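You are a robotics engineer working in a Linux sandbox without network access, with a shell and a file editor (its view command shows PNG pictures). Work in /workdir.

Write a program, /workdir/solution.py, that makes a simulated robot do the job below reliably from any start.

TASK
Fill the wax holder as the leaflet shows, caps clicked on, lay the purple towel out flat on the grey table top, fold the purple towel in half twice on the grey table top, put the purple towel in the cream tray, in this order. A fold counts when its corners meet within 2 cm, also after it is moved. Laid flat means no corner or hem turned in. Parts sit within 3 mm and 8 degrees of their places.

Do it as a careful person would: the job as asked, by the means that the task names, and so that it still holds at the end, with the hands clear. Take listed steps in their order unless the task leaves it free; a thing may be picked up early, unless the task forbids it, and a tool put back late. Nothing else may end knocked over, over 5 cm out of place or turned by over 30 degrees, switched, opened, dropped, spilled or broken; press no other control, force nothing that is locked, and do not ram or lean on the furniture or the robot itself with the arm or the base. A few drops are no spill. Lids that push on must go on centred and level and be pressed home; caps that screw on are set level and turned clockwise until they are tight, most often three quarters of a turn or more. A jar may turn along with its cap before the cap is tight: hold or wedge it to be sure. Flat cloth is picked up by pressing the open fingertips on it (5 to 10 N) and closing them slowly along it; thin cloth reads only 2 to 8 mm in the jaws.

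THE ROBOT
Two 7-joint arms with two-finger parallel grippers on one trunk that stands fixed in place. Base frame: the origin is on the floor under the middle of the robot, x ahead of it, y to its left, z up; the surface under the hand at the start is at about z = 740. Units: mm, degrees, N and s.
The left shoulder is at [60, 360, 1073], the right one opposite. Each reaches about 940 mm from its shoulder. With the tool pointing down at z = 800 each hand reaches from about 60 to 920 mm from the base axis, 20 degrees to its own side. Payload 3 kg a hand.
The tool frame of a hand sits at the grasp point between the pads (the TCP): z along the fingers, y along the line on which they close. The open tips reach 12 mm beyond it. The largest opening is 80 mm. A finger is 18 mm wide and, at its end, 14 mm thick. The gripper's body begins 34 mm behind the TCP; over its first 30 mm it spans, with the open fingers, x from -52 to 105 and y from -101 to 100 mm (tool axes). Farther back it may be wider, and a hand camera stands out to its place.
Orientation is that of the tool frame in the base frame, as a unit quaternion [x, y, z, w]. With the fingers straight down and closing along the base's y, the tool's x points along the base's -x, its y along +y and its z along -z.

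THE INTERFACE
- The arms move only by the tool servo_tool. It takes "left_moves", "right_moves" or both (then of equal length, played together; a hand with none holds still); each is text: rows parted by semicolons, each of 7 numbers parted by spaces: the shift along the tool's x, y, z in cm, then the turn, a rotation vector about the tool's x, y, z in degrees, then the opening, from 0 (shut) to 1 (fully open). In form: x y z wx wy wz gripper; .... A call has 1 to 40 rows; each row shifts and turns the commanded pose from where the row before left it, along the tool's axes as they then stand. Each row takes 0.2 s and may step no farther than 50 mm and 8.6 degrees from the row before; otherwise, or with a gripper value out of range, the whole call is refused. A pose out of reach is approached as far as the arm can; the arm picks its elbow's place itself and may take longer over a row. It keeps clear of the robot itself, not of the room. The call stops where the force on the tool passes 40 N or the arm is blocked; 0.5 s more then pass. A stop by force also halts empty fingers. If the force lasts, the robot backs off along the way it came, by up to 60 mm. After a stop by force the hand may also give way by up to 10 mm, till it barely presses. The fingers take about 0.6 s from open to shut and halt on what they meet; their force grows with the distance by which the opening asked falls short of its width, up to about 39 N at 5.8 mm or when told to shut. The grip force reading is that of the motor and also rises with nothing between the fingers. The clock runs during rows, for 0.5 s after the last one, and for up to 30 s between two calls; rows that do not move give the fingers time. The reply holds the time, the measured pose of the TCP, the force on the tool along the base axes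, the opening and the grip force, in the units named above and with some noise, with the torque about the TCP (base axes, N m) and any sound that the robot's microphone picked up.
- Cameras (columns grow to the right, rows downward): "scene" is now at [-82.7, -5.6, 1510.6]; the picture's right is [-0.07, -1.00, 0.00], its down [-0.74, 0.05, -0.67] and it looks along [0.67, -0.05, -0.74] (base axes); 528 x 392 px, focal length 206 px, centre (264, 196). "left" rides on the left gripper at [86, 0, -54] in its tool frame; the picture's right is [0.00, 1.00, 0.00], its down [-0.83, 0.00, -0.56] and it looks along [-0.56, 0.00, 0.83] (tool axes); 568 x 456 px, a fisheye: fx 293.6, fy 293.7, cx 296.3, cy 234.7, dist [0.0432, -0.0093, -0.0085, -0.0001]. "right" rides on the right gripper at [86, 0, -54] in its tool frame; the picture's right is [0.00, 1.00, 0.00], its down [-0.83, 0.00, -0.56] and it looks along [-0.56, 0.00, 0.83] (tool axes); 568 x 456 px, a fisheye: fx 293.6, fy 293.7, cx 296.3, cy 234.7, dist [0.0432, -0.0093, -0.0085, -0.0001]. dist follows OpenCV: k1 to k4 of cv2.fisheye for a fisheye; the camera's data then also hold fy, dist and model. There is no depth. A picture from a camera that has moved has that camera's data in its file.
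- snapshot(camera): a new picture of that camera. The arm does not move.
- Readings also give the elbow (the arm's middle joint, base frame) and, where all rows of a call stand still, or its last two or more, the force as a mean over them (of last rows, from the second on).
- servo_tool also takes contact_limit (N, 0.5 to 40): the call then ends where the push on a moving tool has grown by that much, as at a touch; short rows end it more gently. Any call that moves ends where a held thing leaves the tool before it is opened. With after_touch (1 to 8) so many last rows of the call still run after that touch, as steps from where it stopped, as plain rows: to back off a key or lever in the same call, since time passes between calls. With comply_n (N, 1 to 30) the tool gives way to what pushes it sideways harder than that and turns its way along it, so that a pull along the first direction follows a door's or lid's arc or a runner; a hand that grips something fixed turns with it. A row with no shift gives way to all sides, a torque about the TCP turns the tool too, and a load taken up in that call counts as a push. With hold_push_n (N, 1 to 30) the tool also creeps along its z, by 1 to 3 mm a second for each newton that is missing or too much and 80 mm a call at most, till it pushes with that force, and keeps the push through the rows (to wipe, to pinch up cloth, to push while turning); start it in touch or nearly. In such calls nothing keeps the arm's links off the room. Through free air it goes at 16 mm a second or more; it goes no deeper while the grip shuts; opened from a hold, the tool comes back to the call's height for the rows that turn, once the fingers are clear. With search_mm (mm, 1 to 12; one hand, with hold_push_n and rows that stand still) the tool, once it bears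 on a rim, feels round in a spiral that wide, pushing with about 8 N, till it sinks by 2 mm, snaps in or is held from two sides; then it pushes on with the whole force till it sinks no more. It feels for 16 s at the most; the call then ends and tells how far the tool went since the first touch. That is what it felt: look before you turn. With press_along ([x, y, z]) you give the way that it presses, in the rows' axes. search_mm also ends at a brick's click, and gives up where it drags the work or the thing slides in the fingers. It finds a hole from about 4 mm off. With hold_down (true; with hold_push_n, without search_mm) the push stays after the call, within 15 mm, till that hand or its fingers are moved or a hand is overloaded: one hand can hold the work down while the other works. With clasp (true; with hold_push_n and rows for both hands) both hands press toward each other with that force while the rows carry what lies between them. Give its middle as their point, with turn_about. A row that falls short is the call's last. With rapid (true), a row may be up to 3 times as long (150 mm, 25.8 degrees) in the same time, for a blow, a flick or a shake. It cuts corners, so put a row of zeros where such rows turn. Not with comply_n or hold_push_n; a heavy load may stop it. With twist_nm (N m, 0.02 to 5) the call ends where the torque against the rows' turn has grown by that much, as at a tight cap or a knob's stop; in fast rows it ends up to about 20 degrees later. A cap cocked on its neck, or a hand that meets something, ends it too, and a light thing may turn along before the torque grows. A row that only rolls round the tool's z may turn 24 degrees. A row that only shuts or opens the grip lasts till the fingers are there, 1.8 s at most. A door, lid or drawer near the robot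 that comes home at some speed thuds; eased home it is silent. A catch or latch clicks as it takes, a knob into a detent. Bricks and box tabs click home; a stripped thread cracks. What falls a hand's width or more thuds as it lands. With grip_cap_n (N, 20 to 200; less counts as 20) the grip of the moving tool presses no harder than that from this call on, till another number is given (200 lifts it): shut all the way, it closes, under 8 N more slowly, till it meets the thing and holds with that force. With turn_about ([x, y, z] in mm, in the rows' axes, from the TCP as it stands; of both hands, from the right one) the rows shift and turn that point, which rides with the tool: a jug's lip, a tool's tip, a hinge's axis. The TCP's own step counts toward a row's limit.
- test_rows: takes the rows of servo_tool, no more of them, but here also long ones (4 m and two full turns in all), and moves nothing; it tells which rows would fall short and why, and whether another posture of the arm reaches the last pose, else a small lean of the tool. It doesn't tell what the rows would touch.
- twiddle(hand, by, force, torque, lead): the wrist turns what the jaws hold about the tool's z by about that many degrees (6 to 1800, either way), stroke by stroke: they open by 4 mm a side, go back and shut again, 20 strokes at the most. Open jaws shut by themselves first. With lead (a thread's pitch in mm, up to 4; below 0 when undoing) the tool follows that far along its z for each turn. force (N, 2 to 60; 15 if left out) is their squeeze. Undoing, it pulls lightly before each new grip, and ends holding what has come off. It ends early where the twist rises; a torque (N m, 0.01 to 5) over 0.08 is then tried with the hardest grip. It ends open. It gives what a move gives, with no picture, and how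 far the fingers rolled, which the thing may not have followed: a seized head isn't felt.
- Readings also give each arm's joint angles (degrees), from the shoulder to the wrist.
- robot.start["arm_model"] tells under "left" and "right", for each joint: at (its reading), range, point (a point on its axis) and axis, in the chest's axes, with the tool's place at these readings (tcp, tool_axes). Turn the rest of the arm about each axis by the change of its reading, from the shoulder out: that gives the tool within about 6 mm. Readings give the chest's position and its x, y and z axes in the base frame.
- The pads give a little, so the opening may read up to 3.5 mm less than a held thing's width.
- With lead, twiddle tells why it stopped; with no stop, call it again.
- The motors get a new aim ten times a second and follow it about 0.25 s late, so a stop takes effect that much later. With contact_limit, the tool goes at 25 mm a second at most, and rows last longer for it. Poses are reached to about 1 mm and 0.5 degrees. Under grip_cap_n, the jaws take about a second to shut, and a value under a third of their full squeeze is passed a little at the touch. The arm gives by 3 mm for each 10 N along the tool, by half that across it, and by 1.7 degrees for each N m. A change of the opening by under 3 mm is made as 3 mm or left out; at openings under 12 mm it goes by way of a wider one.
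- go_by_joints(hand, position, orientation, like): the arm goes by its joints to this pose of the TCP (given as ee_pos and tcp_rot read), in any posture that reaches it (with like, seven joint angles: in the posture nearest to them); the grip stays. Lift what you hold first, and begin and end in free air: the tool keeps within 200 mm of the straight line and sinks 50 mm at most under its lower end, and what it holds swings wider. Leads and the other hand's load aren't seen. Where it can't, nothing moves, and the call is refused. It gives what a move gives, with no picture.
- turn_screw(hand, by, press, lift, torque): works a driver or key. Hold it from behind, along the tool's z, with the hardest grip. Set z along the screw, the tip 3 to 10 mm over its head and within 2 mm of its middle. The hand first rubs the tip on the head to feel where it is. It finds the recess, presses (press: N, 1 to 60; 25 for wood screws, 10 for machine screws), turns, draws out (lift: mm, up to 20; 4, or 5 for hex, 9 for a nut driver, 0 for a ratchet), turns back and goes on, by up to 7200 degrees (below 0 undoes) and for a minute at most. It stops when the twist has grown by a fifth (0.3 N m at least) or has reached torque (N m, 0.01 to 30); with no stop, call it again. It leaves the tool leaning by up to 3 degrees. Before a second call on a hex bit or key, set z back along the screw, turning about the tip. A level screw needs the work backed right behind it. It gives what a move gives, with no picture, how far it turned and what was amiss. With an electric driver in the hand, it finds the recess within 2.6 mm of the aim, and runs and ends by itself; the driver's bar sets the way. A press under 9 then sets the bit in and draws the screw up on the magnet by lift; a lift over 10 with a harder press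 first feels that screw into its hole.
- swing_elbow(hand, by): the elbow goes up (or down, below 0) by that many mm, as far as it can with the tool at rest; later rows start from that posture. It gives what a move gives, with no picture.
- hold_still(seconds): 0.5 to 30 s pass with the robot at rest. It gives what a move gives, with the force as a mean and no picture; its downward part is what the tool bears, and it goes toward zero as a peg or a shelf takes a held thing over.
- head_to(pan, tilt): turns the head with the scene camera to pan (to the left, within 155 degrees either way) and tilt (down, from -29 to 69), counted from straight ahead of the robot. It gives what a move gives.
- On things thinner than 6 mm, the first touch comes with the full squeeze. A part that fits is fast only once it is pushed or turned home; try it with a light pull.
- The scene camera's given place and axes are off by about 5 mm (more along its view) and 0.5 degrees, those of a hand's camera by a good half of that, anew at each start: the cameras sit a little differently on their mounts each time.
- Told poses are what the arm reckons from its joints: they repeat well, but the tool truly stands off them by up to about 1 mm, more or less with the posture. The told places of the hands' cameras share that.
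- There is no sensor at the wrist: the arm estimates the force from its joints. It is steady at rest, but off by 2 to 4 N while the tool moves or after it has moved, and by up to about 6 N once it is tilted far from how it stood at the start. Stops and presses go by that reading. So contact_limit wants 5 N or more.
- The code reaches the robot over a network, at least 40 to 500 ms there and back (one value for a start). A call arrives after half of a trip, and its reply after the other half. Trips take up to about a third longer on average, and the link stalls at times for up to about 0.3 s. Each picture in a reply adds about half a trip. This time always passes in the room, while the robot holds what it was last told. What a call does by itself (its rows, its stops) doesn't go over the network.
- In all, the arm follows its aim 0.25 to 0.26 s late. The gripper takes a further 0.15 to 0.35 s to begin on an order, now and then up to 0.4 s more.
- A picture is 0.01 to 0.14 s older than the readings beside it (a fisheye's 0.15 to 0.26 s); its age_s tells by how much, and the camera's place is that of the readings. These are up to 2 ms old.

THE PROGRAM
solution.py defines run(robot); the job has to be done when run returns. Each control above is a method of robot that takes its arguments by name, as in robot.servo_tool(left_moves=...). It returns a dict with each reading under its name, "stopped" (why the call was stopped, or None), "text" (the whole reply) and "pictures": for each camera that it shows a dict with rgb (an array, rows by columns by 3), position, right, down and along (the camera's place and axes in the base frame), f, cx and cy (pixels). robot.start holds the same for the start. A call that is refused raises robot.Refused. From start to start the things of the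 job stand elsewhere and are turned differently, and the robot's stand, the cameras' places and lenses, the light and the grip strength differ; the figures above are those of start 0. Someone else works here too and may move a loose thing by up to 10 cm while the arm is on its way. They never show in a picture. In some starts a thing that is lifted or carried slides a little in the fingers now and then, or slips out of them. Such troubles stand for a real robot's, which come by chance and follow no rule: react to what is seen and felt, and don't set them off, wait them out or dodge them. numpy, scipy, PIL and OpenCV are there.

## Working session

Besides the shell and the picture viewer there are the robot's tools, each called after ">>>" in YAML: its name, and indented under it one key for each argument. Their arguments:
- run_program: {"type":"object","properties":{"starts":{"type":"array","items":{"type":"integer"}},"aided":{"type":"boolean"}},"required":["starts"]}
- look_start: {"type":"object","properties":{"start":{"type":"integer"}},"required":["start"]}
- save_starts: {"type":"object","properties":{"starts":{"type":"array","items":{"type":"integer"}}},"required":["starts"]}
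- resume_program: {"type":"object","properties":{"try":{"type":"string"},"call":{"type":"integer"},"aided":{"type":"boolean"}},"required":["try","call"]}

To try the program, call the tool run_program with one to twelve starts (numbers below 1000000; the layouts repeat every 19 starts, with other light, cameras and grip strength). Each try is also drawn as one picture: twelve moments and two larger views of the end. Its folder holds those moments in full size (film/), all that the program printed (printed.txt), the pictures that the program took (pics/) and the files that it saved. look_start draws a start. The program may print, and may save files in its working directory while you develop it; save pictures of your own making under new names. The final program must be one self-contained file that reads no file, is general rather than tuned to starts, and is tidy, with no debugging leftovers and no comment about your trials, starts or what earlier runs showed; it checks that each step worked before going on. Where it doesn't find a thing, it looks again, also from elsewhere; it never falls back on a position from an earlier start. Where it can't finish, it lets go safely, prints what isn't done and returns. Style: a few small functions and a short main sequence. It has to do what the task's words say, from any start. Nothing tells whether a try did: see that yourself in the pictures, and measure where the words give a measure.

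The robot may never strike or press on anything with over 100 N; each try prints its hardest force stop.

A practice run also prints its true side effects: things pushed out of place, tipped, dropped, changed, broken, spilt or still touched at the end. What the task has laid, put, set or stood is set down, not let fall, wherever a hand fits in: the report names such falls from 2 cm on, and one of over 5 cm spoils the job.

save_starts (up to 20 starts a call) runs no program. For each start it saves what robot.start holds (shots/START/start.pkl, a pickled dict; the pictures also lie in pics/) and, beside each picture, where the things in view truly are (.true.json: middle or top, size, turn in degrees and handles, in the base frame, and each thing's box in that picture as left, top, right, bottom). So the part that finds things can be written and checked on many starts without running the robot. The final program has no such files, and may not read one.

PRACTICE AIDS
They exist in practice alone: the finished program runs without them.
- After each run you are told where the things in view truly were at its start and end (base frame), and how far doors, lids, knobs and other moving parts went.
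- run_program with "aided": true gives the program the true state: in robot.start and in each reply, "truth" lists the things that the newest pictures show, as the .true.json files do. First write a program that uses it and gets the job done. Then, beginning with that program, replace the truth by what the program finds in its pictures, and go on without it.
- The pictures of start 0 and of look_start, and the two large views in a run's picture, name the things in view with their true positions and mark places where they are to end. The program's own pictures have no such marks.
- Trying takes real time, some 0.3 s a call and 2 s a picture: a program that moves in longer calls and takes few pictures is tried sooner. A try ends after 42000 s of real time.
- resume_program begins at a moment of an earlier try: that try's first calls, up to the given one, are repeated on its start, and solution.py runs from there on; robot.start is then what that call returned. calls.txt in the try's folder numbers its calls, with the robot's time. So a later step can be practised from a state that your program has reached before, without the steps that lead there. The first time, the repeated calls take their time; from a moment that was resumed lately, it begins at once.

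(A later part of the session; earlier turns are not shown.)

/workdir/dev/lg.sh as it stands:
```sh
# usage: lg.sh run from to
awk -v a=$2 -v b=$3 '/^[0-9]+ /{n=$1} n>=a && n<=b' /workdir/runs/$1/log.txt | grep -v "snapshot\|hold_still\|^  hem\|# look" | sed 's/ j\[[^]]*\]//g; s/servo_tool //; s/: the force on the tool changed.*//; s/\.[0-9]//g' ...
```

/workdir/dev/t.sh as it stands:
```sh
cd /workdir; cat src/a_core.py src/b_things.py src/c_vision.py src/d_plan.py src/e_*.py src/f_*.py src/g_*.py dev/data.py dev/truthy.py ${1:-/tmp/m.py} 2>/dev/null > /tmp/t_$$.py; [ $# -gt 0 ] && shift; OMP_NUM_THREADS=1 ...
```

>>> run_program:
  starts: [323,324,307,308,309,329]
  aided: true

```text
start 323: the program ran to its end; ended at 785 s after 399 calls; force stops 0; side effects: none; picture: runs/105_start323/film.png
truly, at the start (base frame, mm): wooden holder middle [481.0, 319.0, 757.0], turned -90.0 degrees; yellow wax cartridge middle [759.0, 122.0, 800.0], turned 152.0 degrees; pink wax cartridge middle [592.0, 348.0, 800.0], turned -95.0 degrees; green oil bottle middle [751.0, 357.0, 788.0], turned -103.0 degrees; blue talc shaker middle [667.0, 192.0, 780.0], turned 85.0 degrees; cartridge cap middle [614.0, 282.0, 753.0], turned -4.0 degrees; cartridge cap middle [600.0, 142.0, 753.0], turned -19.0 degrees; talc cap middle [625.0, 460.0, 748.0], turned -159.0 degrees; purple towel middle [575.0, -109.0, 766.0], its own corners [[517.0, -181.0, 743.0], [609.0, -105.0, 742.0], [653.0, 21.0, 756.0], [438.0, -98.0, 744.0]], 27% lying open; grey table top top [760.0, -50.0, 740.0], turned -90.0 degrees; cream tray inside top [565.0, -385.0, 744.0], turned -90.0 degrees; cream tray middle [565.0, -385.0, 754.0], turned -90.0 degrees
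truly, at the end (base frame, mm): wooden holder middle [481.0, 319.0, 757.0], turned -90.0 degrees; yellow wax cartridge middle [514.0, 355.0, 806.0], turned 90.0 degrees; pink wax cartridge middle [514.0, 284.0, 806.0], turned -90.0 degrees; green oil bottle middle [455.0, 354.0, 794.0], turned -58.0 degrees; blue talc shaker middle [456.0, 282.0, 786.0], turned -176.0 degrees; cartridge cap middle [514.0, 284.0, 859.0], turned 90.0 degrees; cartridge cap middle [514.0, 355.0, 859.0], turned -90.0 degrees; talc cap middle [456.0, 282.0, 825.0], turned -27.0 degrees; purple towel middle [598.0, -424.0, 759.0], its own corners [[679.0, -492.0, 747.0], [697.0, -471.0, 764.0], [696.0, -497.0, 749.0], [681.0, -497.0, 752.0]], 24% lying open; grey table top top [760.0, -50.0, 740.0], turned -90.0 degrees; cream tray inside top [565.0, -385.0, 744.0], turned -90.0 degrees; cream tray middle [565.0, -385.0, 754.0], turned -90.0 degrees
SLID talc cap [-0.0,0.0,3.1] [0.0,0.0,0.0]
== fill_holder ok call 232 t431
== lay_flat ok call 276 t527
F1 w[4.3, 2.9] | l L380 seen[3,-1] end[-41,-44] moved[0,0] err[9,-14] | r L386 seen[0,-1] end[-32,17] moved[-2,0] err[-5,-11]
== spin ok call 315 t606
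F2 w[6.8, 14.4] pre far[12,-6] near[12,6] | L257 seen[6,6] mid[9,-6] end[-39,-22] moved[0,0] | ib,it,ot [[9,-7],[10,7],[-4,6]] max 18
 turn_t ib,it,ot [[8,-6],[10,8],[-4,6]] max 17 z3,6,24 [-341,-105][-182,106]
 square ib,it,ot [[6,-7],[6,7],[-4,7]] max 17 z2,6,26 [-266,-111][-120,105]
 put_in ib,it,ot [[5,2],[7,18],[-14,24]] max 29 z5,4,16 [-60,-109][102,105]
 square ib,it,ot [[4,2],[7,17],[-15,21]] max 27 z5,2,16 [-60,-67][98,137]
 square ib,it,ot [[5,2],[5,17],[-21,18]] max 31 z5,2,17 [-37,-71][116,136]
done
END own [[679,-492,747],[697,-471,764],[696,-497,749],[681,-497,752]] gaps [28,18,26,5,31,15]

start 324: the program ran to its end; ended at 1145 s after 560 calls; force stops 0; side effects: none; picture: runs/105_start324/film.png
truly, at the start (base frame, mm): wooden holder middle [591.0, 407.0, 757.0], turned 95.0 degrees; yellow wax cartridge middle [832.0, 237.0, 800.0], turned -114.0 degrees; pink wax cartridge middle [695.0, 197.0, 800.0], turned -141.0 degrees; green oil bottle middle [686.0, 539.0, 788.0], turned -173.0 degrees; blue talc shaker middle [603.0, 151.0, 780.0], turned 142.0 degrees; cartridge cap middle [750.0, 394.0, 753.0], turned 105.0 degrees; cartridge cap middle [776.0, 322.0, 753.0], turned -27.0 degrees; talc cap middle [920.0, 232.0, 748.0], turned 107.0 degrees; purple towel middle [679.0, -7.0, 767.0], its own corners [[595.0, -49.0, 743.0], [712.0, -18.0, 744.0], [817.0, 75.0, 755.0], [561.0, 55.0, 745.0]], 28% lying open; grey table top top [860.0, 0.0, 740.0], turned -90.0 degrees; cream tray inside top [665.0, -335.0, 744.0], turned -90.0 degrees
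truly, at the end (base frame, mm): wooden holder middle [592.0, 407.0, 757.0], turned 95.0 degrees; yellow wax cartridge middle [564.0, 369.0, 806.0], turned -85.0 degrees; pink wax cartridge middle [558.0, 439.0, 806.0], turned -85.0 degrees; green oil bottle middle [621.0, 373.0, 794.0], turned -75.0 degrees; blue talc shaker middle [616.0, 445.0, 786.0], turned 57.0 degrees; cartridge cap middle [558.0, 439.0, 859.0], turned 95.0 degrees; cartridge cap middle [564.0, 369.0, 859.0], turned -86.0 degrees; talc cap middle [616.0, 445.0, 825.0], turned -43.0 degrees; purple towel middle [696.0, -376.0, 758.0], its own corners [[775.0, -441.0, 747.0], [775.0, -445.0, 766.0], [796.0, -447.0, 753.0], [796.0, -446.0, 747.0]], 24% lying open; grey table top top [860.0, 0.0, 740.0], turned -90.0 degrees; cream tray inside top [665.0, -335.0, 744.0], turned -90.0 degrees; cream tray middle [665.0, -335.0, 754.0], turned -90.0 degrees
looking again: the part slipped out
looking again: the part slipped out
looking again: the oil bottle is not where it was
== fill_holder ok call 348 t711
== lay_flat ok call 437 t890
F1 w[4.7, 4.7] | l L373 seen[3,0] end[-47,-43] moved[0,1] err[20,-16] | r L379 seen[3,0] end[-34,19] moved[-2,1] err[2,-7]
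== spin ok call 476 t968
F2 w[7.0, 9.8] pre far[7,3] near[15,19] | L250 seen[11,5] mid[7,2] end[-33,-22] moved[0,0] | ib,it,ot [[7,6],[15,6],[10,-13]] max 20
 turn_t ib,it,ot [[8,6],[16,5],[11,-14]] max 20 z8,14,24 [-348,-104][-178,108]
 square ib,it,ot [[8,5],[8,4],[6,-14]] max 19 z8,14,25 [-272,-115][-120,99]
 put_in ib,it,ot [[4,21],[7,21],[4,1]] max 22 z0,6,19 [-59,-99][105,108]
 square ib,it,ot [[5,21],[9,21],[5,0]] max 23 z0,6,20 [-53,-66][106,135]
 square ib,it,ot [[5,21],[6,21],[4,0]] max 22 z0,6,19 [-35,-71][112,135]
done
END own [[775,-441,747],[775,-445,766],[796,-447,753],[796,-446,747]] gaps [4,22,21,22,21,1]

start 307: the program ran to its end; ended at 648 s after 373 calls; force stops 0; side effects: none; picture: runs/105_start307/film.png
truly, at the start (base frame, mm): wooden holder middle [683.0, 332.0, 757.0], turned 180.0 degrees; yellow wax cartridge middle [648.0, 213.0, 800.0], turned 64.0 degrees; pink wax cartridge middle [575.0, 416.0, 800.0], turned 74.0 degrees; green oil bottle middle [639.0, 540.0, 788.0], turned -2.0 degrees; blue talc shaker middle [744.0, 202.0, 780.0], turned -41.0 degrees; cartridge cap middle [826.0, 215.0, 753.0], turned -140.0 degrees; cartridge cap middle [563.0, 169.0, 753.0], turned -81.0 degrees; talc cap middle [824.0, 387.0, 748.0], turned 146.0 degrees; purple towel middle [628.0, -24.0, 770.0], its own corners [[558.0, -80.0, 743.0], [665.0, -28.0, 744.0], [741.0, 82.0, 754.0], [500.0, 17.0, 744.0]], 27% lying open; grey table top top [810.0, 0.0, 740.0], turned -90.0 degrees; cream tray inside top [615.0, -335.0, 744.0], turned -90.0 degrees; cream tray middle [615.0, -335.0, 754.0], turned -90.0 degrees
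truly, at the end (base frame, mm): wooden holder middle [683.0, 332.0, 757.0], turned 180.0 degrees; yellow wax cartridge middle [720.0, 301.0, 806.0], turned 179.0 degrees; pink wax cartridge middle [648.0, 301.0, 806.0], turned 180.0 degrees; green oil bottle middle [719.0, 359.0, 794.0], turned -60.0 degrees; blue talc shaker middle [648.0, 359.0, 786.0], turned 112.0 degrees; cartridge cap middle [648.0, 301.0, 859.0], turned 179.0 degrees; cartridge cap middle [720.0, 301.0, 859.0], turned 0.0 degrees; talc cap middle [648.0, 359.0, 825.0], turned -110.0 degrees; purple towel middle [650.0, -374.0, 759.0], its own corners [[739.0, -440.0, 747.0], [743.0, -433.0, 765.0], [745.0, -446.0, 758.0], [746.0, -442.0, 753.0]], 24% lying open; grey table top top [810.0, 0.0, 740.0], turned -90.0 degrees; cream tray inside top [615.0, -335.0, 744.0], turned -90.0 degrees; cream tray middle [615.0, -335.0, 754.0], turned -90.0 degrees
== fill_holder ok call 198 t325
== lay_flat ok call 250 t411
F1 w[2.9, 4.6] | l L396 seen[1,2] end[-31,-40] moved[-1,1] err[8,-12] | r L380 seen[2,2] end[-36,20] moved[4,2] err[-2,-10]
== spin ok call 289 t481
F2 w[7.0, 14.4] pre far[11,-3] near[12,7] | L259 seen[5,5] mid[5,-1] end[-39,-23] moved[1,-1] | ib,it,ot [[5,5],[9,6],[-6,3]] max 16
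 turn_t ib,it,ot [[5,3],[10,4],[-4,1]] max 14 z5,10,18 [-343,-108][-178,99]
 square ib,it,ot [[6,3],[10,2],[-4,2]] max 14 z5,10,18 [-277,-124][-123,100]
 put_in ib,it,ot [[0,9],[6,7],[-7,1]] max 14 z6,10,18 [-66,-104][95,107]
 square ib,it,ot [[2,6],[7,5],[-8,4]] max 15 z5,10,19 [-68,-65][93,136]
 square ib,it,ot [[2,7],[6,6],[-7,4]] max 13 z6,11,18 [-32,-73][112,137]
done
END own [[739,-440,747],[743,-433,765],[745,-446,758],[746,-442,753]] gaps [8,8,13,7,9,4]

start 308: the program ran to its end; ended at 1796 s after 779 calls; force stops 1, the hardest at 50 N; side effects: none; picture: runs/105_start308/film.png
truly, at the start (base frame, mm): wooden holder middle [592.0, 266.0, 757.0], turned 142.0 degrees; yellow wax cartridge middle [572.0, 105.0, 800.0], turned -87.0 degrees; pink wax cartridge middle [636.0, 100.0, 800.0], turned -173.0 degrees; green oil bottle middle [639.0, 435.0, 788.0], turned 152.0 degrees; blue talc shaker middle [881.0, 86.0, 780.0], turned -55.0 degrees; cartridge cap middle [744.0, 124.0, 753.0], turned 27.0 degrees; cartridge cap middle [737.0, 258.0, 753.0], turned -62.0 degrees; talc cap middle [808.0, 297.0, 748.0], turned 152.0 degrees; purple towel middle [643.0, -114.0, 770.0], its own corners [[589.0, -186.0, 743.0], [670.0, -99.0, 743.0], [703.0, 32.0, 756.0], [521.0, -140.0, 743.0]], 25% lying open; grey table top top [810.0, -100.0, 740.0], turned -90.0 degrees; cream tray inside top [615.0, -435.0, 744.0], turned -90.0 degrees; cream tray middle [615.0, -435.0, 754.0], turned -90.0 degrees
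truly, at the end (base frame, mm): wooden holder middle [591.0, 267.0, 757.0], turned 141.0 degrees; yellow wax cartridge middle [601.0, 220.0, 806.0], turned 141.0 degrees; pink wax cartridge middle [544.0, 265.0, 806.0], turned 141.0 degrees; green oil bottle middle [636.0, 263.0, 794.0], turned 58.0 degrees; blue talc shaker middle [579.0, 310.0, 786.0], turned -151.0 degrees; cartridge cap middle [544.0, 265.0, 859.0], turned 141.0 degrees; cartridge cap middle [601.0, 220.0, 859.0], turned -39.0 degrees; talc cap middle [579.0, 310.0, 825.0], turned 170.0 degrees; purple towel middle [649.0, -474.0, 758.0], its own corners [[747.0, -531.0, 761.0], [737.0, -532.0, 746.0], [746.0, -540.0, 748.0], [747.0, -547.0, 752.0]], 24% lying open; grey table top top [810.0, -100.0, 740.0], turned -90.0 degrees; cream tray inside top [615.0, -435.0, 744.0], turned -90.0 degrees; cream tray middle [615.0, -435.0, 754.0], turned -90.0 degrees
looking again: the talc shaker is not where it was
looking again: the part slipped out
SLID cartridge cap [0.0,0.0,15.6] [0.0,0.0,0.0]
== fill_holder ok call 337 t778
looking again: the towel's corner can't be taken
== lay_flat ok call 640 t1476
F1 w[4.5, 4.4] | l L380 seen[1,-2] end[-41,-44] moved[0,1] err[5,-13] | r L376 seen[9,-2] end[-26,16] moved[5,-1] err[5,-5]
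== spin ok call 679 t1563
F2 w[6.0, 7.0] pre far[4,5] near[12,4] | L251 seen[10,6] mid[4,1] end[-34,-22] moved[3,2] | ib,it,ot [[3,2],[21,5],[-1,1]] max 22
 turn_t ib,it,ot [[3,2],[17,6],[-6,1]] max 24 z6,9,18 [-344,-102][-178,103]
 square ib,it,ot [[0,1],[8,3],[-5,1]] max 13 z8,4,23 [-271,-115][-121,101]
 put_in ib,it,ot [[9,11],[22,11],[2,11]] max 25 z2,6,15 [-57,-105][99,105]
 square ib,it,ot [[8,9],[20,9],[-1,9]] max 22 z0,5,14 [-59,-65][98,144]
 square ib,it,ot [[8,9],[15,10],[-1,10]] max 18 z2,6,15 [-38,-73][112,140]
done
END own [[747,-531,761],[737,-532,746],[746,-540,748],[747,-547,752]] gaps [10,9,12,16,18,7]

start 309: the program ran to its end; ended at 798 s after 412 calls; force stops 0; side effects: none; picture: runs/105_start309/film.png
truly, at the start (base frame, mm): wooden holder middle [491.0, 291.0, 757.0], turned -64.0 degrees; yellow wax cartridge middle [608.0, 157.0, 800.0], turned -6.0 degrees; pink wax cartridge middle [742.0, 62.0, 800.0], turned -97.0 degrees; green oil bottle middle [549.0, 69.0, 788.0], turned 17.0 degrees; blue talc shaker middle [415.0, 141.0, 780.0], turned -137.0 degrees; cartridge cap middle [674.0, 79.0, 753.0], turned -85.0 degrees; cartridge cap middle [629.0, 361.0, 753.0], turned 85.0 degrees; talc cap middle [808.0, 328.0, 748.0], turned -159.0 degrees; purple towel middle [550.0, -185.0, 767.0], its own corners [[502.0, -264.0, 743.0], [585.0, -186.0, 743.0], [636.0, -62.0, 755.0], [419.0, -161.0, 745.0]], 26% lying open; grey table top top [710.0, -150.0, 740.0], turned -90.0 degrees; cream tray inside top [515.0, -485.0, 744.0], turned -90.0 degrees; cream tray middle [515.0, -485.0, 754.0], turned -90.0 degrees
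truly, at the end (base frame, mm): wooden holder middle [492.0, 291.0, 757.0], turned -64.0 degrees; yellow wax cartridge middle [505.0, 338.0, 806.0], turned -64.0 degrees; pink wax cartridge middle [538.0, 273.0, 806.0], turned -64.0 degrees; green oil bottle middle [453.0, 313.0, 794.0], turned 115.0 degrees; blue talc shaker middle [486.0, 247.0, 786.0], turned -44.0 degrees; cartridge cap middle [505.0, 338.0, 859.0], turned -64.0 degrees; cartridge cap middle [538.0, 273.0, 859.0], turned 116.0 degrees; talc cap middle [486.0, 247.0, 825.0], turned -55.0 degrees; purple towel middle [548.0, -525.0, 759.0], its own corners [[639.0, -586.0, 747.0], [639.0, -578.0, 768.0], [645.0, -597.0, 757.0], [647.0, -595.0, 752.0]], 24% lying open; grey table top top [710.0, -150.0, 740.0], turned -90.0 degrees; cream tray inside top [515.0, -485.0, 744.0], turned -90.0 degrees; cream tray middle [515.0, -485.0, 754.0], turned -90.0 degrees
== fill_holder ok call 200 t354
== lay_flat ok call 289 t540
F1 w[6.0, 4.4] | l L380 seen[1,0] end[-43,-43] moved[19,-5] err[17,-17] | r L381 seen[1,0] end[-36,19] moved[3,1] err[1,-5]
== spin ok call 328 t623
F2 w[7.0, 12.8] pre far[5,1] near[17,18] | L257 seen[5,6] mid[5,0] end[-38,-22] moved[1,0] | ib,it,ot [[6,3],[8,6],[-4,-10]] max 20
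 turn_t ib,it,ot [[6,3],[8,5],[-4,-11]] max 20 z5,12,23 [-340,-106][-180,102]
 square ib,it,ot [[6,1],[9,3],[-6,-11]] max 21 z5,12,22 [-269,-115][-122,104]
 put_in ib,it,ot [[8,8],[12,7],[-8,-2]] max 22 z5,10,23 [-70,-102][100,109]
 square ib,it,ot [[10,6],[14,6],[-8,1]] max 23 z5,11,24 [-62,-65][101,133]
 square ib,it,ot [[9,8],[11,6],[-8,0]] max 20 z5,10,21 [-31,-74][113,137]
done
END own [[639,-586,747],[639,-578,768],[645,-597,757],[647,-595,752]] gaps [8,13,20,12,19,3]

start 329: the program ran to its end; ended at 1213 s after 630 calls; force stops 1, the hardest at 44 N; side effects: none; picture: runs/105_start329/film.png
truly, at the start (base frame, mm): wooden holder middle [366.0, 387.0, 757.0], turned -90.0 degrees; yellow wax cartridge middle [550.0, 378.0, 800.0], turned 96.0 degrees; pink wax cartridge middle [376.0, 239.0, 800.0], turned 179.0 degrees; green oil bottle middle [644.0, 166.0, 788.0], turned 165.0 degrees; blue talc shaker middle [367.0, 534.0, 780.0], turned 45.0 degrees; cartridge cap middle [543.0, 235.0, 753.0], turned -35.0 degrees; cartridge cap middle [698.0, 281.0, 753.0], turned 116.0 degrees; talc cap middle [543.0, 552.0, 748.0], turned 67.0 degrees; purple towel middle [467.0, 20.0, 770.0], its own corners [[388.0, -28.0, 743.0], [499.0, 10.0, 744.0], [585.0, 123.0, 756.0], [338.0, 65.0, 746.0]], 26% lying open; grey table top top [660.0, 50.0, 740.0], turned -90.0 degrees; cream tray inside top [465.0, -285.0, 744.0], turned -90.0 degrees; waxing leaflet middle [859.0, 170.0, 873.0], turned -88.0 degrees
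truly, at the end (base frame, mm): wooden holder middle [366.0, 388.0, 757.0], turned -90.0 degrees; yellow wax cartridge middle [399.0, 424.0, 806.0], turned 90.0 degrees; pink wax cartridge middle [399.0, 352.0, 806.0], turned 90.0 degrees; green oil bottle middle [340.0, 423.0, 794.0], turned -128.0 degrees; blue talc shaker middle [339.0, 353.0, 786.0], turned -104.0 degrees; cartridge cap middle [399.0, 424.0, 859.0], turned -90.0 degrees; cartridge cap middle [399.0, 352.0, 859.0], turned 90.0 degrees; talc cap middle [339.0, 353.0, 825.0], turned -58.0 degrees; purple towel middle [499.0, -324.0, 758.0], its own corners [[595.0, -393.0, 747.0], [597.0, -376.0, 758.0], [591.0, -397.0, 758.0], [596.0, -396.0, 752.0]], 24% lying open; grey table top top [660.0, 50.0, 740.0], turned -90.0 degrees; cream tray inside top [465.0, -285.0, 744.0], turned -90.0 degrees; cream tray middle [465.0, -285.0, 754.0], turned -90.0 degrees
SLID pink cartridge [-0.2,0.2,2.0] [0.0,0.0,0.0]
== fill_holder ok call 331 t636
== lay_flat ok call 507 t972
F1 w[3.2, 5.4] | l L388 seen[4,1] end[-32,-41] moved[-1,1] err[0,-14] | r L381 seen[3,1] end[-31,18] moved[4,2] err[1,-10]
== spin ok call 546 t1046
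F2 w[12.2, 7.0] pre far[8,0] near[14,0] | L261 seen[2,5] mid[2,-1] end[-43,-21] moved[0,0] | ib,it,ot [[2,3],[0,1],[-19,5]] max 21
 turn_t ib,it,ot [[2,3],[0,1],[-18,4]] max 20 z8,14,20 [-343,-106][-174,108]
 square ib,it,ot [[0,4],[0,2],[-12,6]] max 13 z8,14,22 [-264,-115][-121,97]
 put_in ib,it,ot [[3,1],[6,-4],[-18,11]] max 28 z5,11,14 [-54,-109][103,105]
 square ib,it,ot [[4,1],[6,-4],[-17,1]] max 24 z6,11,12 [-51,-68][107,136]
 square ib,it,ot [[3,1],[4,-4],[-17,2]] max 22 z5,11,11 [-38,-73][112,136]
done
END own [[595,-393,747],[597,-376,758],[591,-397,758],[596,-396,752]] gaps [17,6,22,3,20,5]
```

```bash
cd /workdir && grep -h "^FIRST_FOLD\|^SECOND_FOLD" runs/097_start230/solution.py runs/105_start323/solution.py; cat dev/zoom.py | head -30; cat dev/truthy.py | head -30; sed -n 1,19p dev/tw.py; sed -n 33,80p dev/tw.py
```

```text
FIRST_FOLD = Fold(1, 15, 30, 50, 105, 778, lambda taut: 0.9 * (427 - taut), -15, (298, 207))
SECOND_FOLD = Fold(2, 44, 28, 56, 55, 792, lambda taut: 45, 0, (207, 149))
FIRST_FOLD = Fold(1, 15, (30, 30), 50, 105, 778, lambda taut: 0.9 * (427 - taut), -12, (298, 207))
SECOND_FOLD = Fold(2, 44, (26, 46), 56, 55, 792, lambda taut: 44, 0, (207, 149))
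# usage: run k... ; crops round the true corners (mean of those given by C=...)
import os
ims=[]; R=int(os.environ.get('R',130)); C=[int(c) for c in os.environ.get('C','0123')]
for k in sys.argv[1:]:
    if '_' in k: run=k; continue
    d=pickle.load(open('runs/%s/d%03d.pkl'%(run,int(k)),'rb')); v=views_of([d],d[6])[0]
    t=np.array([t for t in d[2] if 'towel' in t['name']][0]['own_corners'],float)
    P=v.project(t); p=P[C].mean(0); s=390/R
    im=cv2.getRectSubPix(v.rgb,(R,R),tuple(map(float,p)))
    im=cv2.resize((im*170/v.level).clip(0,255).astype(np.uint8),(390,390),interpolation=cv2.INTER_CUBIC)[::-1,::-1].copy()
    for q,z in zip(P,t[:,2]):
        c=tuple(np.round(194.5-(q-p)*s).astype(int).tolist()); cv2.circle(im,c,3,(255,255,0),1); cv2.putText(im,'%d'%(z-740),(c[0]+4,c[1]),0,.35,(255,255,0))
    cv2.putText(im,run[-3:]+' '+k+d[0][0],(2,14),0,.5,(255,0,0)); ims.append(im)
sheet(ims,cols=4)
NAMES = {YELLOW: 'yellow wax cartridge', PINK: 'pink wax cartridge', TALC: 'blue talc shaker', OIL: 'green oil bottle', TALC_CAP: 'talc cap', CAP: 'cartridge cap', HOLDER: 'wooden holder', LEAFLET: 'waxing leaflet', TRAY: 'cream tray'}
def tpose(t): return standing(t['centre'][0], t['centre'][1], t['yaw'] + (90 if t['name'] in ('waxing leaflet', 'cream tray') else 0), t['foot_top_z'][0])
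def leaflet_pts(t): return tpose(t).apply(LEAFLET.skin)
def views_of(D, mount): return [View(d[1], Pose(d[3], Rotation.from_quat(d[4])), d[5], mount) for d in D]
def truths(D):
    T = {}
    for d in D:
        for t in d[2]:
            if 'size' in t and 'centre' in t: T[t['name'], tuple(np.round(np.array(t['centre']) / 10))] = t
    return list(T.values())
def draw(view, things, scale=1):
    im = cv2.resize(view.rgb.clip(0, 255).astype(np.uint8), None, fx=scale, fy=scale, interpolation=cv2.INTER_CUBIC)
    for kind, pose in things:
        for s in kind.solids:
            marks, out = outline_in(view, s, pose, things)
            for p, o in zip((view.project(pose.apply(marks)) + .5) * scale - .5, out):
                cv2.line(im, tuple(np.round(p).astype(int).tolist()), tuple(np.round(p + 2 * o).astype(int).tolist()), (255, 0, 0), 1)
    return im[::-1, ::-1]
def own(rig=None):
    t = [t for t in SPY[0].truth if 'towel' in t['name']]
    return (np.array(t[0]['own_corners']), t[0].get('lies_open')) if t else (None, None)
def ri(a): return str(np.round(np.asarray(a, float)).astype(int).tolist()).replace(' ', '')
_ov = overlook
def overlook(bench, height=4):
    o = _ov(bench, height); c = corners_in(o); t, op = own()
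    s = 'OVER d%03d seen %s sides %s area %.3f' % (SPY[0].k, ri(c), ri(sides_of(c)), cv2.contourArea(o.astype(np.float32)) / 409 / 296)
    if t is not None: s += ' own %s open %s' % (ri(t), op)
    if t is not None: s += ' gaps %s' % ri([np.linalg.norm((t[i] - t[j])[:2]) for i in range(4) for j in range(i)])
    LOG(s)
    if LOUD: print(s)
    return o
_hp = hem_poses
def hem_poses(corners, *a):
    t, op = own(); s = '  hem %s own %s' % (ri(corners), None if t is None else ri(t)); LOG(s); return _hp(corners, *a)
trace('choose_corners', lambda a, r: [(h, '%.0f' % t.doubt, ri(t.point), ri(heading(t.outward)), m) for h, t, m in r])
trace('lies_flat', lambda a, r: r)
for n in ('pinch', 'hang', 'take_corners', 'towel_place', 'draw_nearer'): trace(n, lambda a, r: r)
_rel = release
def release(bench, hands, *a):
    if PICS:
        for h in hands: bench.rig.look(h)
    rig = bench.rig; LOG('REL d%03d %s' % (SPY[0].k, [(ri(rig.pos(h)), rig.width(h)) for h in hands]))
    _rel(bench, hands, *a)
PICS = False

LOUD = False
_carry = carry
def carry(bench, ways, **k):
    r = _carry(bench, ways, **k)
    if PICS == 2:
        for h in ways: bench.rig.look(h)
    return r
```

```bash
cd /workdir && A=""; for s in 323 324 307 308 309 329; do n=$(ls runs/105_start$s/d*.pkl | wc -l); A="$A 105_start$s $((n-3)) $((n-2))"; done; R=110 sh dev/t.sh dev/zoom.py $A
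```

```text
(no output)
```

View /workdir/dev/a.png

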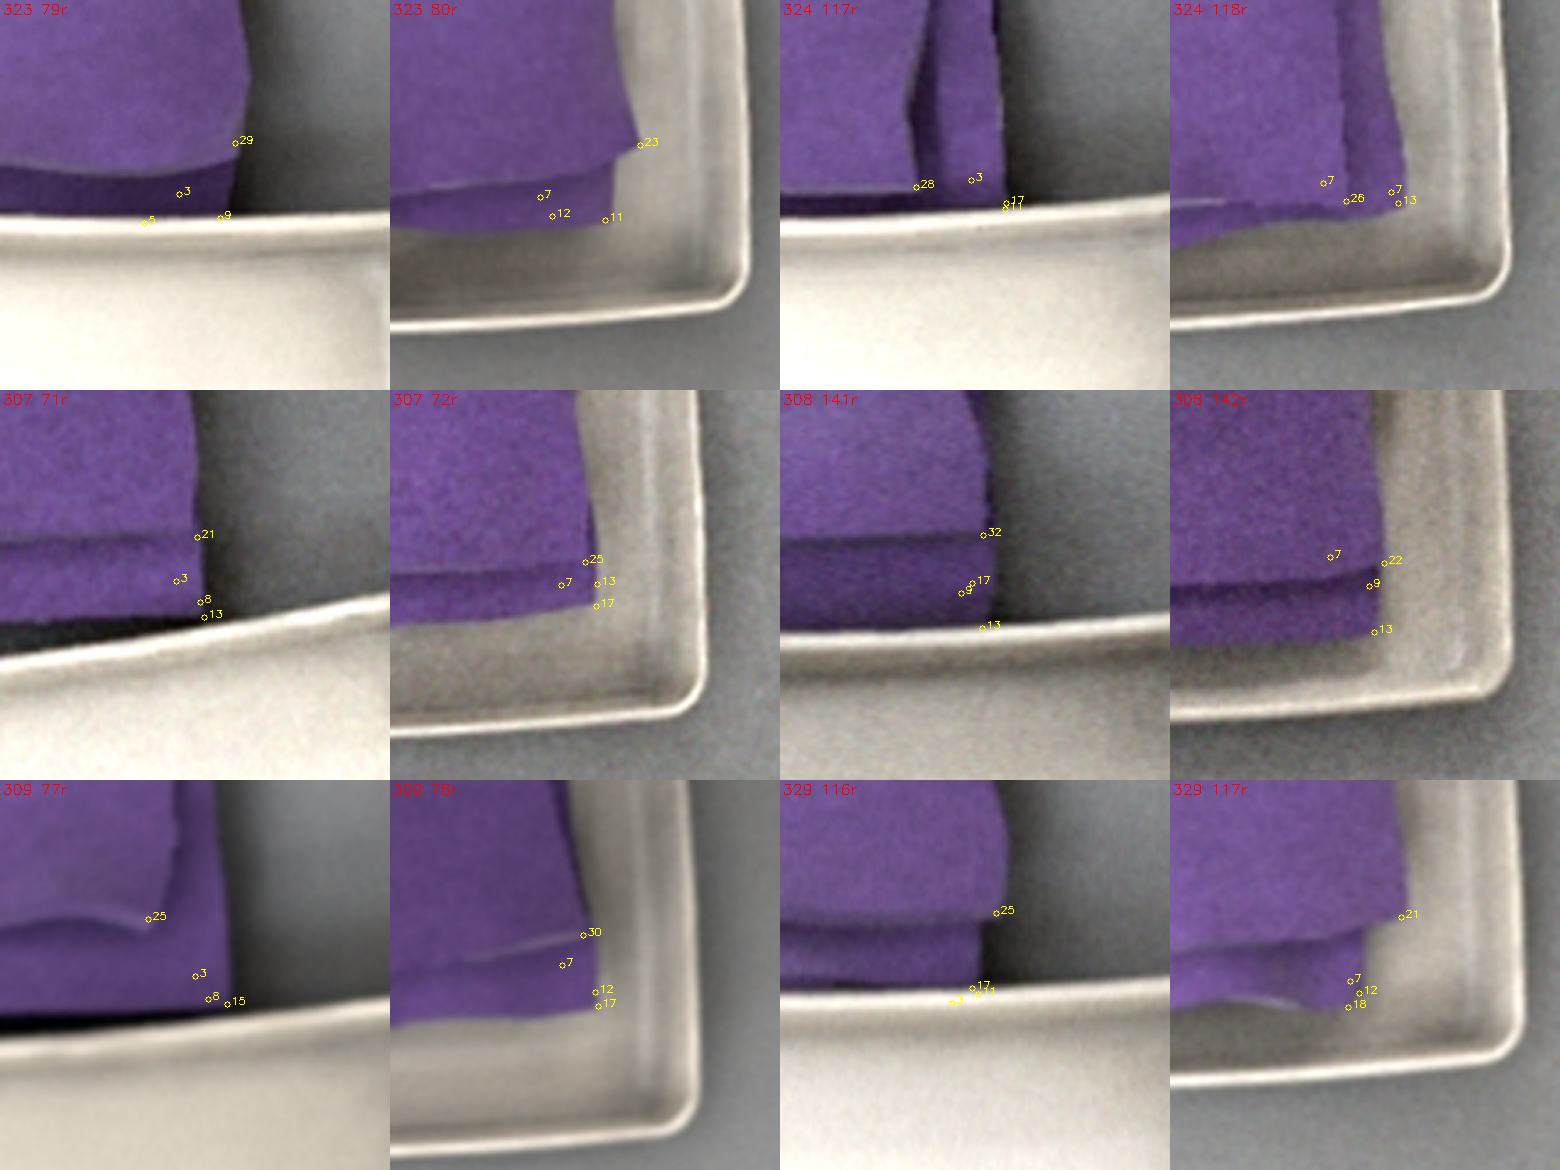

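```bash
cd /workdir && cat dev/x17.py dev/x16.py | cut -c1-200 | head -70; for d in runs/08[12456789]_start171 runs/09[012]_start171; do echo "== $d"; cut -c1-110 $d/printed.txt | head -12; done
```

```text
def is_folded(o, h): return True
def zs(tag, bench, turn=0):
    o = overlook(bench, 18); c = corners_in(o); a = about('z', turn).apply(at(ahead_of(c), 0))[:2]
    t = own()[0]; print(tag, stack(np.array([a, [-a[1], a[0]]]).T), 'z', ri(t[ORDER, 2] - 740), ri(sides_of(c)), ri(c.mean(0)), ri(heading(a)), 'call', SPY[0].n); return o
def pat(bench, outline, width, along):
    rig, c = bench.rig, corners_in(outline); f = standing(*c.mean(0), heading(ahead_of(c))); wide = sides_of(c)[::2].max() + 24
    def ways(*stops): return {h: [Way(f.apply([along, s * (w / 2 + 9), z]), f.rot * facing(-90 * s, 9 * (width < 150)), 44) for w, z in stops] for h, s in SIDE.items()}
    print('  ', rig.move(ways((wide, 90), (wide, 45))), rig.move(ways((wide, 14.5)), step=5, contact_limit=6), rig.move(ways((width, 14.5)), step=3), ri(rig.pos('left') - rig.pos('right')))
    rig.look('left'); rig.look('right')
    rig.move(ways((wide, 15), (wide, 90)), step=12)
def run(robot):
    bench = resumed(robot); rig = bench.rig; bench.towel = (rig.pos('left') + rig.pos('right'))[:2] / 2
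    try:
        o = fold(bench, overlook(bench, 10), SECOND_FOLD._replace(length=326, aside=12))
        pat(bench, o, 170, 25); o = zs('pat lateral', bench)
        c = corners_in(o); start = Pose(at(c.mean(0), PINCH_LEVEL + 14), facing(heading(ahead_of(c)))); bench.use('right'); bench.towel = np.array([560., -10])
        slide(bench, {'right': start}, {'right': [Way(bench.towel, facing(95)), Way(bench.towel, facing(90))]}); o = zs('spun', bench, 90)
        for w in (110, 98):
            pat(bench, o, w, -56); o = zs('pat along', bench, 90)
    except Surprise as e: print(repr(e))
def tframe(bench): return bench.tray * standing(0, 0, 90 if bench.tray.pos[0] > 520 else -90, 0)
def ts(tag, bench):
    v = bench.look_from(Pose(at(bench.tray.pos[:2] + [60, 0], 960), facing(0, -20))); o = towel_outline([v], bench.towel, 18); f = tframe(bench)
    o = f.inv().apply(np.insert(o, 2, 740, axis=1))[:, :2]; t = own()[0]
    print(tag, stack(f.rot.as_matrix()[:2, :2]), 'z', ri(t[ORDER, 2] - 744), 'ob', ri(f.inv().apply(t[ORDER[0]])[:2]), 'box', ri(o.min(0)), ri(o.max(0)), 'call', SPY[0].n); return o
def jog(bench, o, axis, D):
    rig, f = bench.rig, tframe(bench); e = np.eye(3)[axis]; wall = (114, 134)[axis]
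    mid = at((o.min(0) + o.max(0)) / 2, 0); mid[axis] = 0; mid[1 - axis] += (35, 15)[axis]
    yaw = wrap(heading(f.rot.apply(e)), 180); R = facing(yaw if yaw > -45 else yaw + 180)
    a = f.apply(mid + e * (o.min(0)[axis] - wall) / 2); b = f.apply(mid + e * (wall - D - 9))
    rig.move({'right': [Way(at(a, 850), R, 70), Way(at(a, 790))]}); rig.move({'right': [Way(at(a, 759))]}, step=5, contact_limit=6)
    rig.move({'right': [Way(at(b, 759))]}, step=6); rig.look('right'); print('   pushed', own()[0] is not None and stack(f.rot.as_matrix()[:2, :2]))
    rig.move({'right': [Way(at(b + 12 * unit(a - b), 759)), Way(at(b + 12 * unit(a - b), 850))]}, step=15)
def run(robot):
    bench = resumed(robot); rig = bench.rig; bench.towel = (rig.pos('left') + rig.pos('right'))[:2] / 2
    try:
        outline = fold(bench, overlook(bench, 10), SECOND_FOLD._replace(length=326, aside=12)); find_tray(bench)
        gather(bench, outline); lay_in_tray(bench); o = ts('tray', bench)
        for axis, D in ((0, 125), (1, 185), (0, 110), (1, 168), (0, 110)):
            jog(bench, o, axis, D); o = ts('jog%d %d' % (axis, D), bench)
    except Surprise as e: print(repr(e))
def is_folded(o, h): return True
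== runs/081_start171
 is_folded True [208,149,204,158] 0.258
F2 w[7.0, 14.3] pre far[11,0] near[10,5] | L252 seen[10,3] mid[10,-2] end[-52,-28] moved[0,0] | ib,it,ot [[9,-
after ib,it,ot [[9,-2],[-7,0],[-27,-11]] max 37 z [3,10,16,21] d017
press ib,it,ot [[9,-2],[-8,0],[-25,-8]] max 35 z [3,10,16,21] d018
== runs/082_start171
 is_folded True [200,147,202,152] 0.250
F2 w[7.5, 12.0] pre far[11,0] near[10,5] | L248 seen[11,3] mid[10,-1] end[-34,-25] moved[1,1] | ib,it,ot [[9,-
after ib,it,ot [[9,-2],[15,2],[5,1]] max 15 z [3,8,15,27] d017
press ib,it,ot [[9,-1],[15,3],[6,1]] max 15 z [3,8,15,24] d018
== runs/084_start171
pre ib-ob [10,-5] it-ot [-11,0]
mid err [2,-1]
pinch True ib,it,ot [[-11,-6],[219,12],[218,11]] max 231 z [15,7,3,12] d005 w [8.3, 9.1]
hang ib,it,ot [[-1,-7],[24,-10],[52,6]] max 55 z [27,6,3,26] d006 w [8.3, 9.1]
trail ib,it,ot [[-9,-6],[16,-9],[38,5]] max 48 z [7,3,3,23] d007 w [8.3, 9.1]
laid ib,it,ot [[15,-7],[44,-9],[28,3]] max 45 z [3,3,9,29] d008 w [8.3, 9.1]
after [203,153,208,170] ib,it,ot [[42,-7],[49,-8],[30,3]] max 50 z [3,3,7,20] d010 w [79.6, 80.1]
== runs/085_start171
  d007 [652,85,773] [[705,105,11],[658,108,53],[651,103,36],[696,107,3]]
  d008 [679,88,773] [[706,106,9],[695,115,14],[674,104,21],[698,108,3]]
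  d009 [691,93,773] [[706,106,9],[695,116,14],[675,104,19],[698,108,3]]
  d010 [702,101,772] [[706,106,9],[695,116,13],[676,105,17],[698,108,3]]
F2 w[6.5, 14.6] pre far[11,0] near[10,5] | L252 seen[10,4] mid[10,-1] end[-24,-23] moved[23,-2] | ib,it,ot [[8
after ib,it,ot [[8,-2],[-3,8],[-23,-3]] max 31 z [3,9,14,21] d013
== runs/086_start171
  d007 [645,84,777] [[682,110,11],[645,108,59],[639,110,26],[673,112,3]]
  d008 [672,86,776] [[682,111,8],[700,114,14],[684,112,26],[672,112,3]]
  d009 [683,94,778] [[682,111,8],[700,114,14],[685,112,26],[672,112,3]]
  d010 [696,101,778] [[682,111,8],[700,114,14],[685,112,26],[672,112,3]]
F2 w[7.5, 14.8] pre far[11,0] near[10,5] | L248 seen[12,1] mid[10,-2] end[-28,-27] moved[1,0] | ib,it,ot [[10,
after ib,it,ot [[10,-1],[28,2],[13,0]] max 28 z [3,8,14,26] d013
== runs/087_start171
F2 w[6.5, 14.3] pre far[11,0] near[10,5] | L252 seen[10,2] mid[9,-2] end[-39,-27] moved[0,0] | ib,it,ot [[9,-2
F2 ib,it,ot [[9,-3],[10,3],[-10,-5]] max 22 z [3,8,14,21] [199,149,204,152] [614,7] 4 d009
 w 13.5
moved ib,it,ot [[12,9],[6,19],[-7,17]] max 20 z [3,8,12,21] [205,139,204,149] [572,-13] 3 d014
 w 13.0
moved ib,it,ot [[15,7],[10,15],[-4,17]] max 21 z [3,7,12,21] [207,138,207,149] [572,-10] 1 d019
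 w 12.7
moved ib,it,ot [[15,3],[8,14],[-7,16]] max 26 z [3,8,12,21] [206,139,209,150] [570,-14] 1 d024
== runs/088_start171
F2 w[6.5, 14.3] pre far[11,0] near[10,5] | L252 seen[10,3] mid[9,-2] end[-41,-26] moved[-2,1] | ib,it,ot [[9,-
F2 ib,it,ot [[9,-3],[9,3],[-10,-5]] max 21 z [3,8,14,21] [199,148,203,151] [613,8] 4 call 36
 w 12.5
   gripped [[0,0,0],[9,-2,5],[9,4,11],[-10,-6,18]] [51,147,-20]
   hung [[0,0,0],[22,1,30],[16,8,28],[2,18,40]] [42,-1,-188]
   laid [[0,0,0],[23,7,0],[23,14,5],[11,8,18]] [42,130,-72]
moved ib,it,ot [[22,6],[23,13],[10,6]] max 26 z [3,3,8,22] [204,146,202,157] [571,-10] 3 call 56
 w 13.0
   gripped [[0,0,0],[22,7,0],[22,12,5],[11,4,20]] [34,135,-22]
   hung [[0,0,0],[47,5,34],[46,16,39],[45,42,56]] [10,-10,-196]
   laid [[0,0,0],[36,-5,0],[41,-6,5],[36,-14,15]] [20,145,-72]
moved ib,it,ot [[35,-4],[40,-6],[35,-13]] max 40 z [3,3,8,19] [208,125,206,156] [565,-13] 0 call 76
== runs/089_start171
F2 w[6.5, 14.3] pre far[11,0] near[10,5] | L252 seen[10,2] mid[9,-2] end[-39,-27] moved[-1,0] | ib,it,ot [[9,-
SCOOP True w 14.8 z 760.9 ib,it,ot [[16,1],[13,11],[13,1]] max 17
tray ib,it,ot [[11,-12],[9,-7],[-4,-16]] max 16 z [3,8,14,21] ob [66,103] box [-75,-113] [77,101] call 57
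   pushed ib,it,ot [[9,-12],[8,-7],[-5,-15]] max 16
jog0 142 ib,it,ot [[9,-12],[8,-7],[-5,-15]] max 16 z [3,8,14,21] ob [104,104] box [-39,-114] [113,102] call 66
   pushed ib,it,ot [[11,-11],[9,-6],[-4,-16]] max 16
jog1 200 ib,it,ot [[11,-11],[9,-6],[-4,-16]] max 16 z [3,8,14,21] ob [100,130] box [-43,-84] [114,127] call 75
   pushed ib,it,ot [[4,-13],[4,-8],[-6,-16]] max 17
jog0 130 ib,it,ot [[5,-13],[4,-8],[-7,-15]] max 17 z [3,8,14,23] ob [108,132] box [-36,-86] [115,129] call 84
   pushed ib,it,ot [[5,-10],[4,-5],[-9,-11]] max 14
jog1 190 ib,it,ot [[5,-10],[4,-5],[-9,-11]] max 14 z [3,8,13,21] ob [108,132] box [-39,-75] [114,135] call 93
== runs/090_start171
F2 w[6.5, 13.8] pre far[11,0] near[10,5] | L251 seen[11,2] mid[10,-2] end[-43,-15] moved[1,0] | ib,it,ot [[10,
SCOOP True w 16.1 z 761.6 ib,it,ot [[8,-3],[3,6],[1,-1]] max 9
tray ib,it,ot [[5,3],[-2,15],[-18,4]] max 23 z [3,9,12,22] ob [72,81] box [-77,-114] [79,95] call 57
   pushed ib,it,ot [[0,0],[1,13],[-6,4]] max 13
jog0 125 ib,it,ot [[-1,0],[0,13],[-12,5]] max 14 z [3,8,15,33] ob [112,72] box [-38,-125] [116,92] call 66
   pushed ib,it,ot [[0,0],[-1,13],[-13,5]] max 14
jog1 185 ib,it,ot [[-1,0],[-1,13],[-13,5]] max 14 z [3,8,14,31] ob [106,133] box [-38,-65] [113,151] call 75
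   pushed ib,it,ot [[0,0],[1,13],[-11,1]] max 17
jog0 110 ib,it,ot [[1,0],[4,13],[-2,2]] max 14 z [3,12,18,59] ob [101,131] box [-27,-66] [125,157] call 84
   pushed ib,it,ot [[1,-1],[4,12],[-2,1]] max 13
jog1 168 ib,it,ot [[1,-1],[4,12],[-2,1]] max 13 z [3,11,17,59] ob [99,179] box [-27,-21] [123,172] call 93
   pushed ib,it,ot [[0,-1],[1,12],[-11,0]] max 17
== runs/091_start171
F2 w[7.0, 14.8] pre far[11,0] near[10,5] | L251 seen[11,3] mid[10,-2] end[-43,-15] moved[1,0] | ib,it,ot [[9,-
   True False True [-12,206,-2]
pat lateral ib,it,ot [[9,-3],[2,10],[-18,3]] max 27 z [3,9,10,22] [196,147,198,155] [611,12] 4 call 42
spun ib,it,ot [[9,-2],[3,10],[-18,6]] max 28 z [3,9,10,22] [150,201,145,207] [563,-10] 90 call 56
   True True True [0,149,0]
pat along ib,it,ot [[6,-3],[5,11],[-15,8]] max 24 z [3,7,9,23] [147,203,145,209] [562,-10] 90 call 69
   True True True [-1,140,0]
pat along ib,it,ot [[6,-2],[6,12],[-13,9]] max 22 z [3,7,10,23] [146,204,145,210] [562,-10] 89 call 82
== runs/092_start171
F2 w[6.5, 14.3] pre far[11,0] near[10,5] | L251 seen[11,2] mid[10,-2] end[-43,-14] moved[0,0] | ib,it,ot [[10,
   True False True [-11,188,-1]
pat lateral ib,it,ot [[8,-3],[4,14],[-13,12]] max 26 z [3,8,4,19] [197,146,203,152] [612,16] 5 call 42
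spun ib,it,ot [[8,-3],[3,13],[-15,12]] max 27 z [3,8,5,20] [147,203,142,208] [563,-11] 87 call 56
   True True True [6,129,-1]
pat along ib,it,ot [[6,-3],[5,14],[-14,12]] max 25 z [3,7,5,21] [144,206,142,209] [562,-11] 87 call 69
   True True True [6,116,0]
pat along ib,it,ot [[5,-1],[3,17],[-14,18]] max 27 z [3,7,6,31] [142,207,142,210] [561,-10] 86 call 82
```

```bash
cd /workdir && for s in 323 324 307 308 309 329; do echo "== $s"; grep -B400 "# F1 w" runs/105_start$s/log.txt | grep -B1 -A1 "hold_push_n': 6" | sed 's/ j\[[^]]*\]//g; s/servo_tool //' | cut -c1-170; done
```

```text
== 323
294 {} | l n9 [690.1,92.5,778.5] F[-0.7,-2.6,1.8] w4.3/29.7 | r n9 [698.5,-142.4,778.2] F[0.6,1.7,-0.8] w2.9/29.8 t559.2 []
295 {'hold_push_n': 6} | l n5 [690.4,93.3,773.6] F[-1.5,-2.6,2.6] w4.3/30.2 | r n5 [698.8,-141.1,767.7] F[0.8,1.5,1.2] w2.9/30.2 t561.0 []
296 {} | l n14 [722.8,92.3,863.2] F[-1.4,-0.6,2.1] w69.8/0.0 | r n14 [732.1,-143.6,856.8] F[1.9,1.3,0.8] w69.8/0.0 t564.5 []
== 324
455 {} | l n9 [671.8,109.4,777.4] F[-0.8,-3.5,1.1] w4.7/29.3 | r n9 [688.6,-123.4,778.2] F[1.7,4.2,-1.1] w4.7/29.1 t918.4 []
456 {'hold_push_n': 6} | l n5 [672.0,109.3,771.3] F[-0.7,-3.1,0.2] w4.7/29.0 | r n5 [688.7,-122.9,762.1] F[1.7,4.8,-0.1] w4.7/29.3 t920.2 []
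457 {} | l n14 [703.9,110.3,862.3] F[0.5,1.8,-1.4] w70.2/0.1 | r n14 [721.6,-124.5,851.7] F[1.5,1.2,-1.6] w69.8/0.0 t923.7 []
== 307
268 {} | l n10 [721.0,94.0,778.9] F[1.0,-0.3,-0.2] w2.9/23.9 | r n10 [689.2,-140.9,778.5] F[-2.4,0.5,-1.7] w4.6/24.0 t437.3 []
269 {'hold_push_n': 6} | l n5 [720.9,93.5,769.4] F[1.4,-0.6,2.1] w2.9/24.6 | r n5 [689.1,-140.1,763.6] F[-0.7,-0.4,-1.1] w4.6/24.2 t438.9 []
270 {} | l n14 [754.3,93.3,859.7] F[2.0,-0.7,-2.4] w70.2/0.0 | r n14 [722.7,-140.4,854.3] F[-1.9,-1.0,-4.0] w70.1/0.0 t442.3 []
== 308
658 {} | l n9 [684.7,66.7,777.8] F[1.9,2.0,1.3] w4.5/28.9 | r n9 [694.4,-167.7,778.7] F[-2.2,-0.8,0.0] w4.4/29.5 t1510.6 []
659 {'hold_push_n': 6} | l n5 [684.8,66.0,772.3] F[2.0,2.1,1.5] w4.5/29.2 | r n5 [694.4,-167.4,766.3] F[-1.0,-1.0,1.3] w4.3/28.8 t1512.7 []
660 {} | l n14 [717.4,66.3,862.6] F[1.2,-0.5,0.5] w69.8/0.1 | r n14 [727.0,-166.6,856.0] F[-1.9,-0.1,-0.3] w70.0/0.0 t1516.7 []
== 309
307 {} | l n9 [677.4,112.0,778.4] F[0.0,-3.4,0.8] w6.0/7.3 | r n9 [685.5,-123.4,778.0] F[1.0,2.8,0.4] w4.4/39.1 t571.7 []
308 {'hold_push_n': 6} | l n5 [677.6,111.4,768.6] F[0.1,-1.8,1.7] w6.0/6.8 | r n5 [685.6,-123.3,765.6] F[1.2,1.1,0.9] w4.4/39.0 t573.5 []
309 {} | l n14 [708.9,113.8,859.1] F[0.0,0.5,0.6] w69.9/0.0 | r n14 [718.3,-123.1,855.5] F[0.6,-0.5,-1.8] w70.2/0.2 t577.0 []
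== 329
525 {} | l n9 [642.2,112.3,777.6] F[-0.9,0.2,-1.2] w3.2/24.9 | r n9 [634.2,-124.8,778.9] F[-1.8,-0.7,0.1] w5.4/16.9 t997.1 []
526 {'hold_push_n': 6} | l n5 [642.6,111.4,769.1] F[0.7,-0.5,3.7] w3.2/24.8 | r n5 [634.1,-124.1,769.7] F[-1.1,-0.2,1.6] w5.4/17.4 t998.7 []
527 {} | l n14 [675.2,111.2,856.2] F[-1.6,0.2,-1.2] w70.1/0.0 | r n14 [666.0,-124.4,859.2] F[-1.7,-0.3,-0.2] w70.1/0.1 t1002.2 []
```

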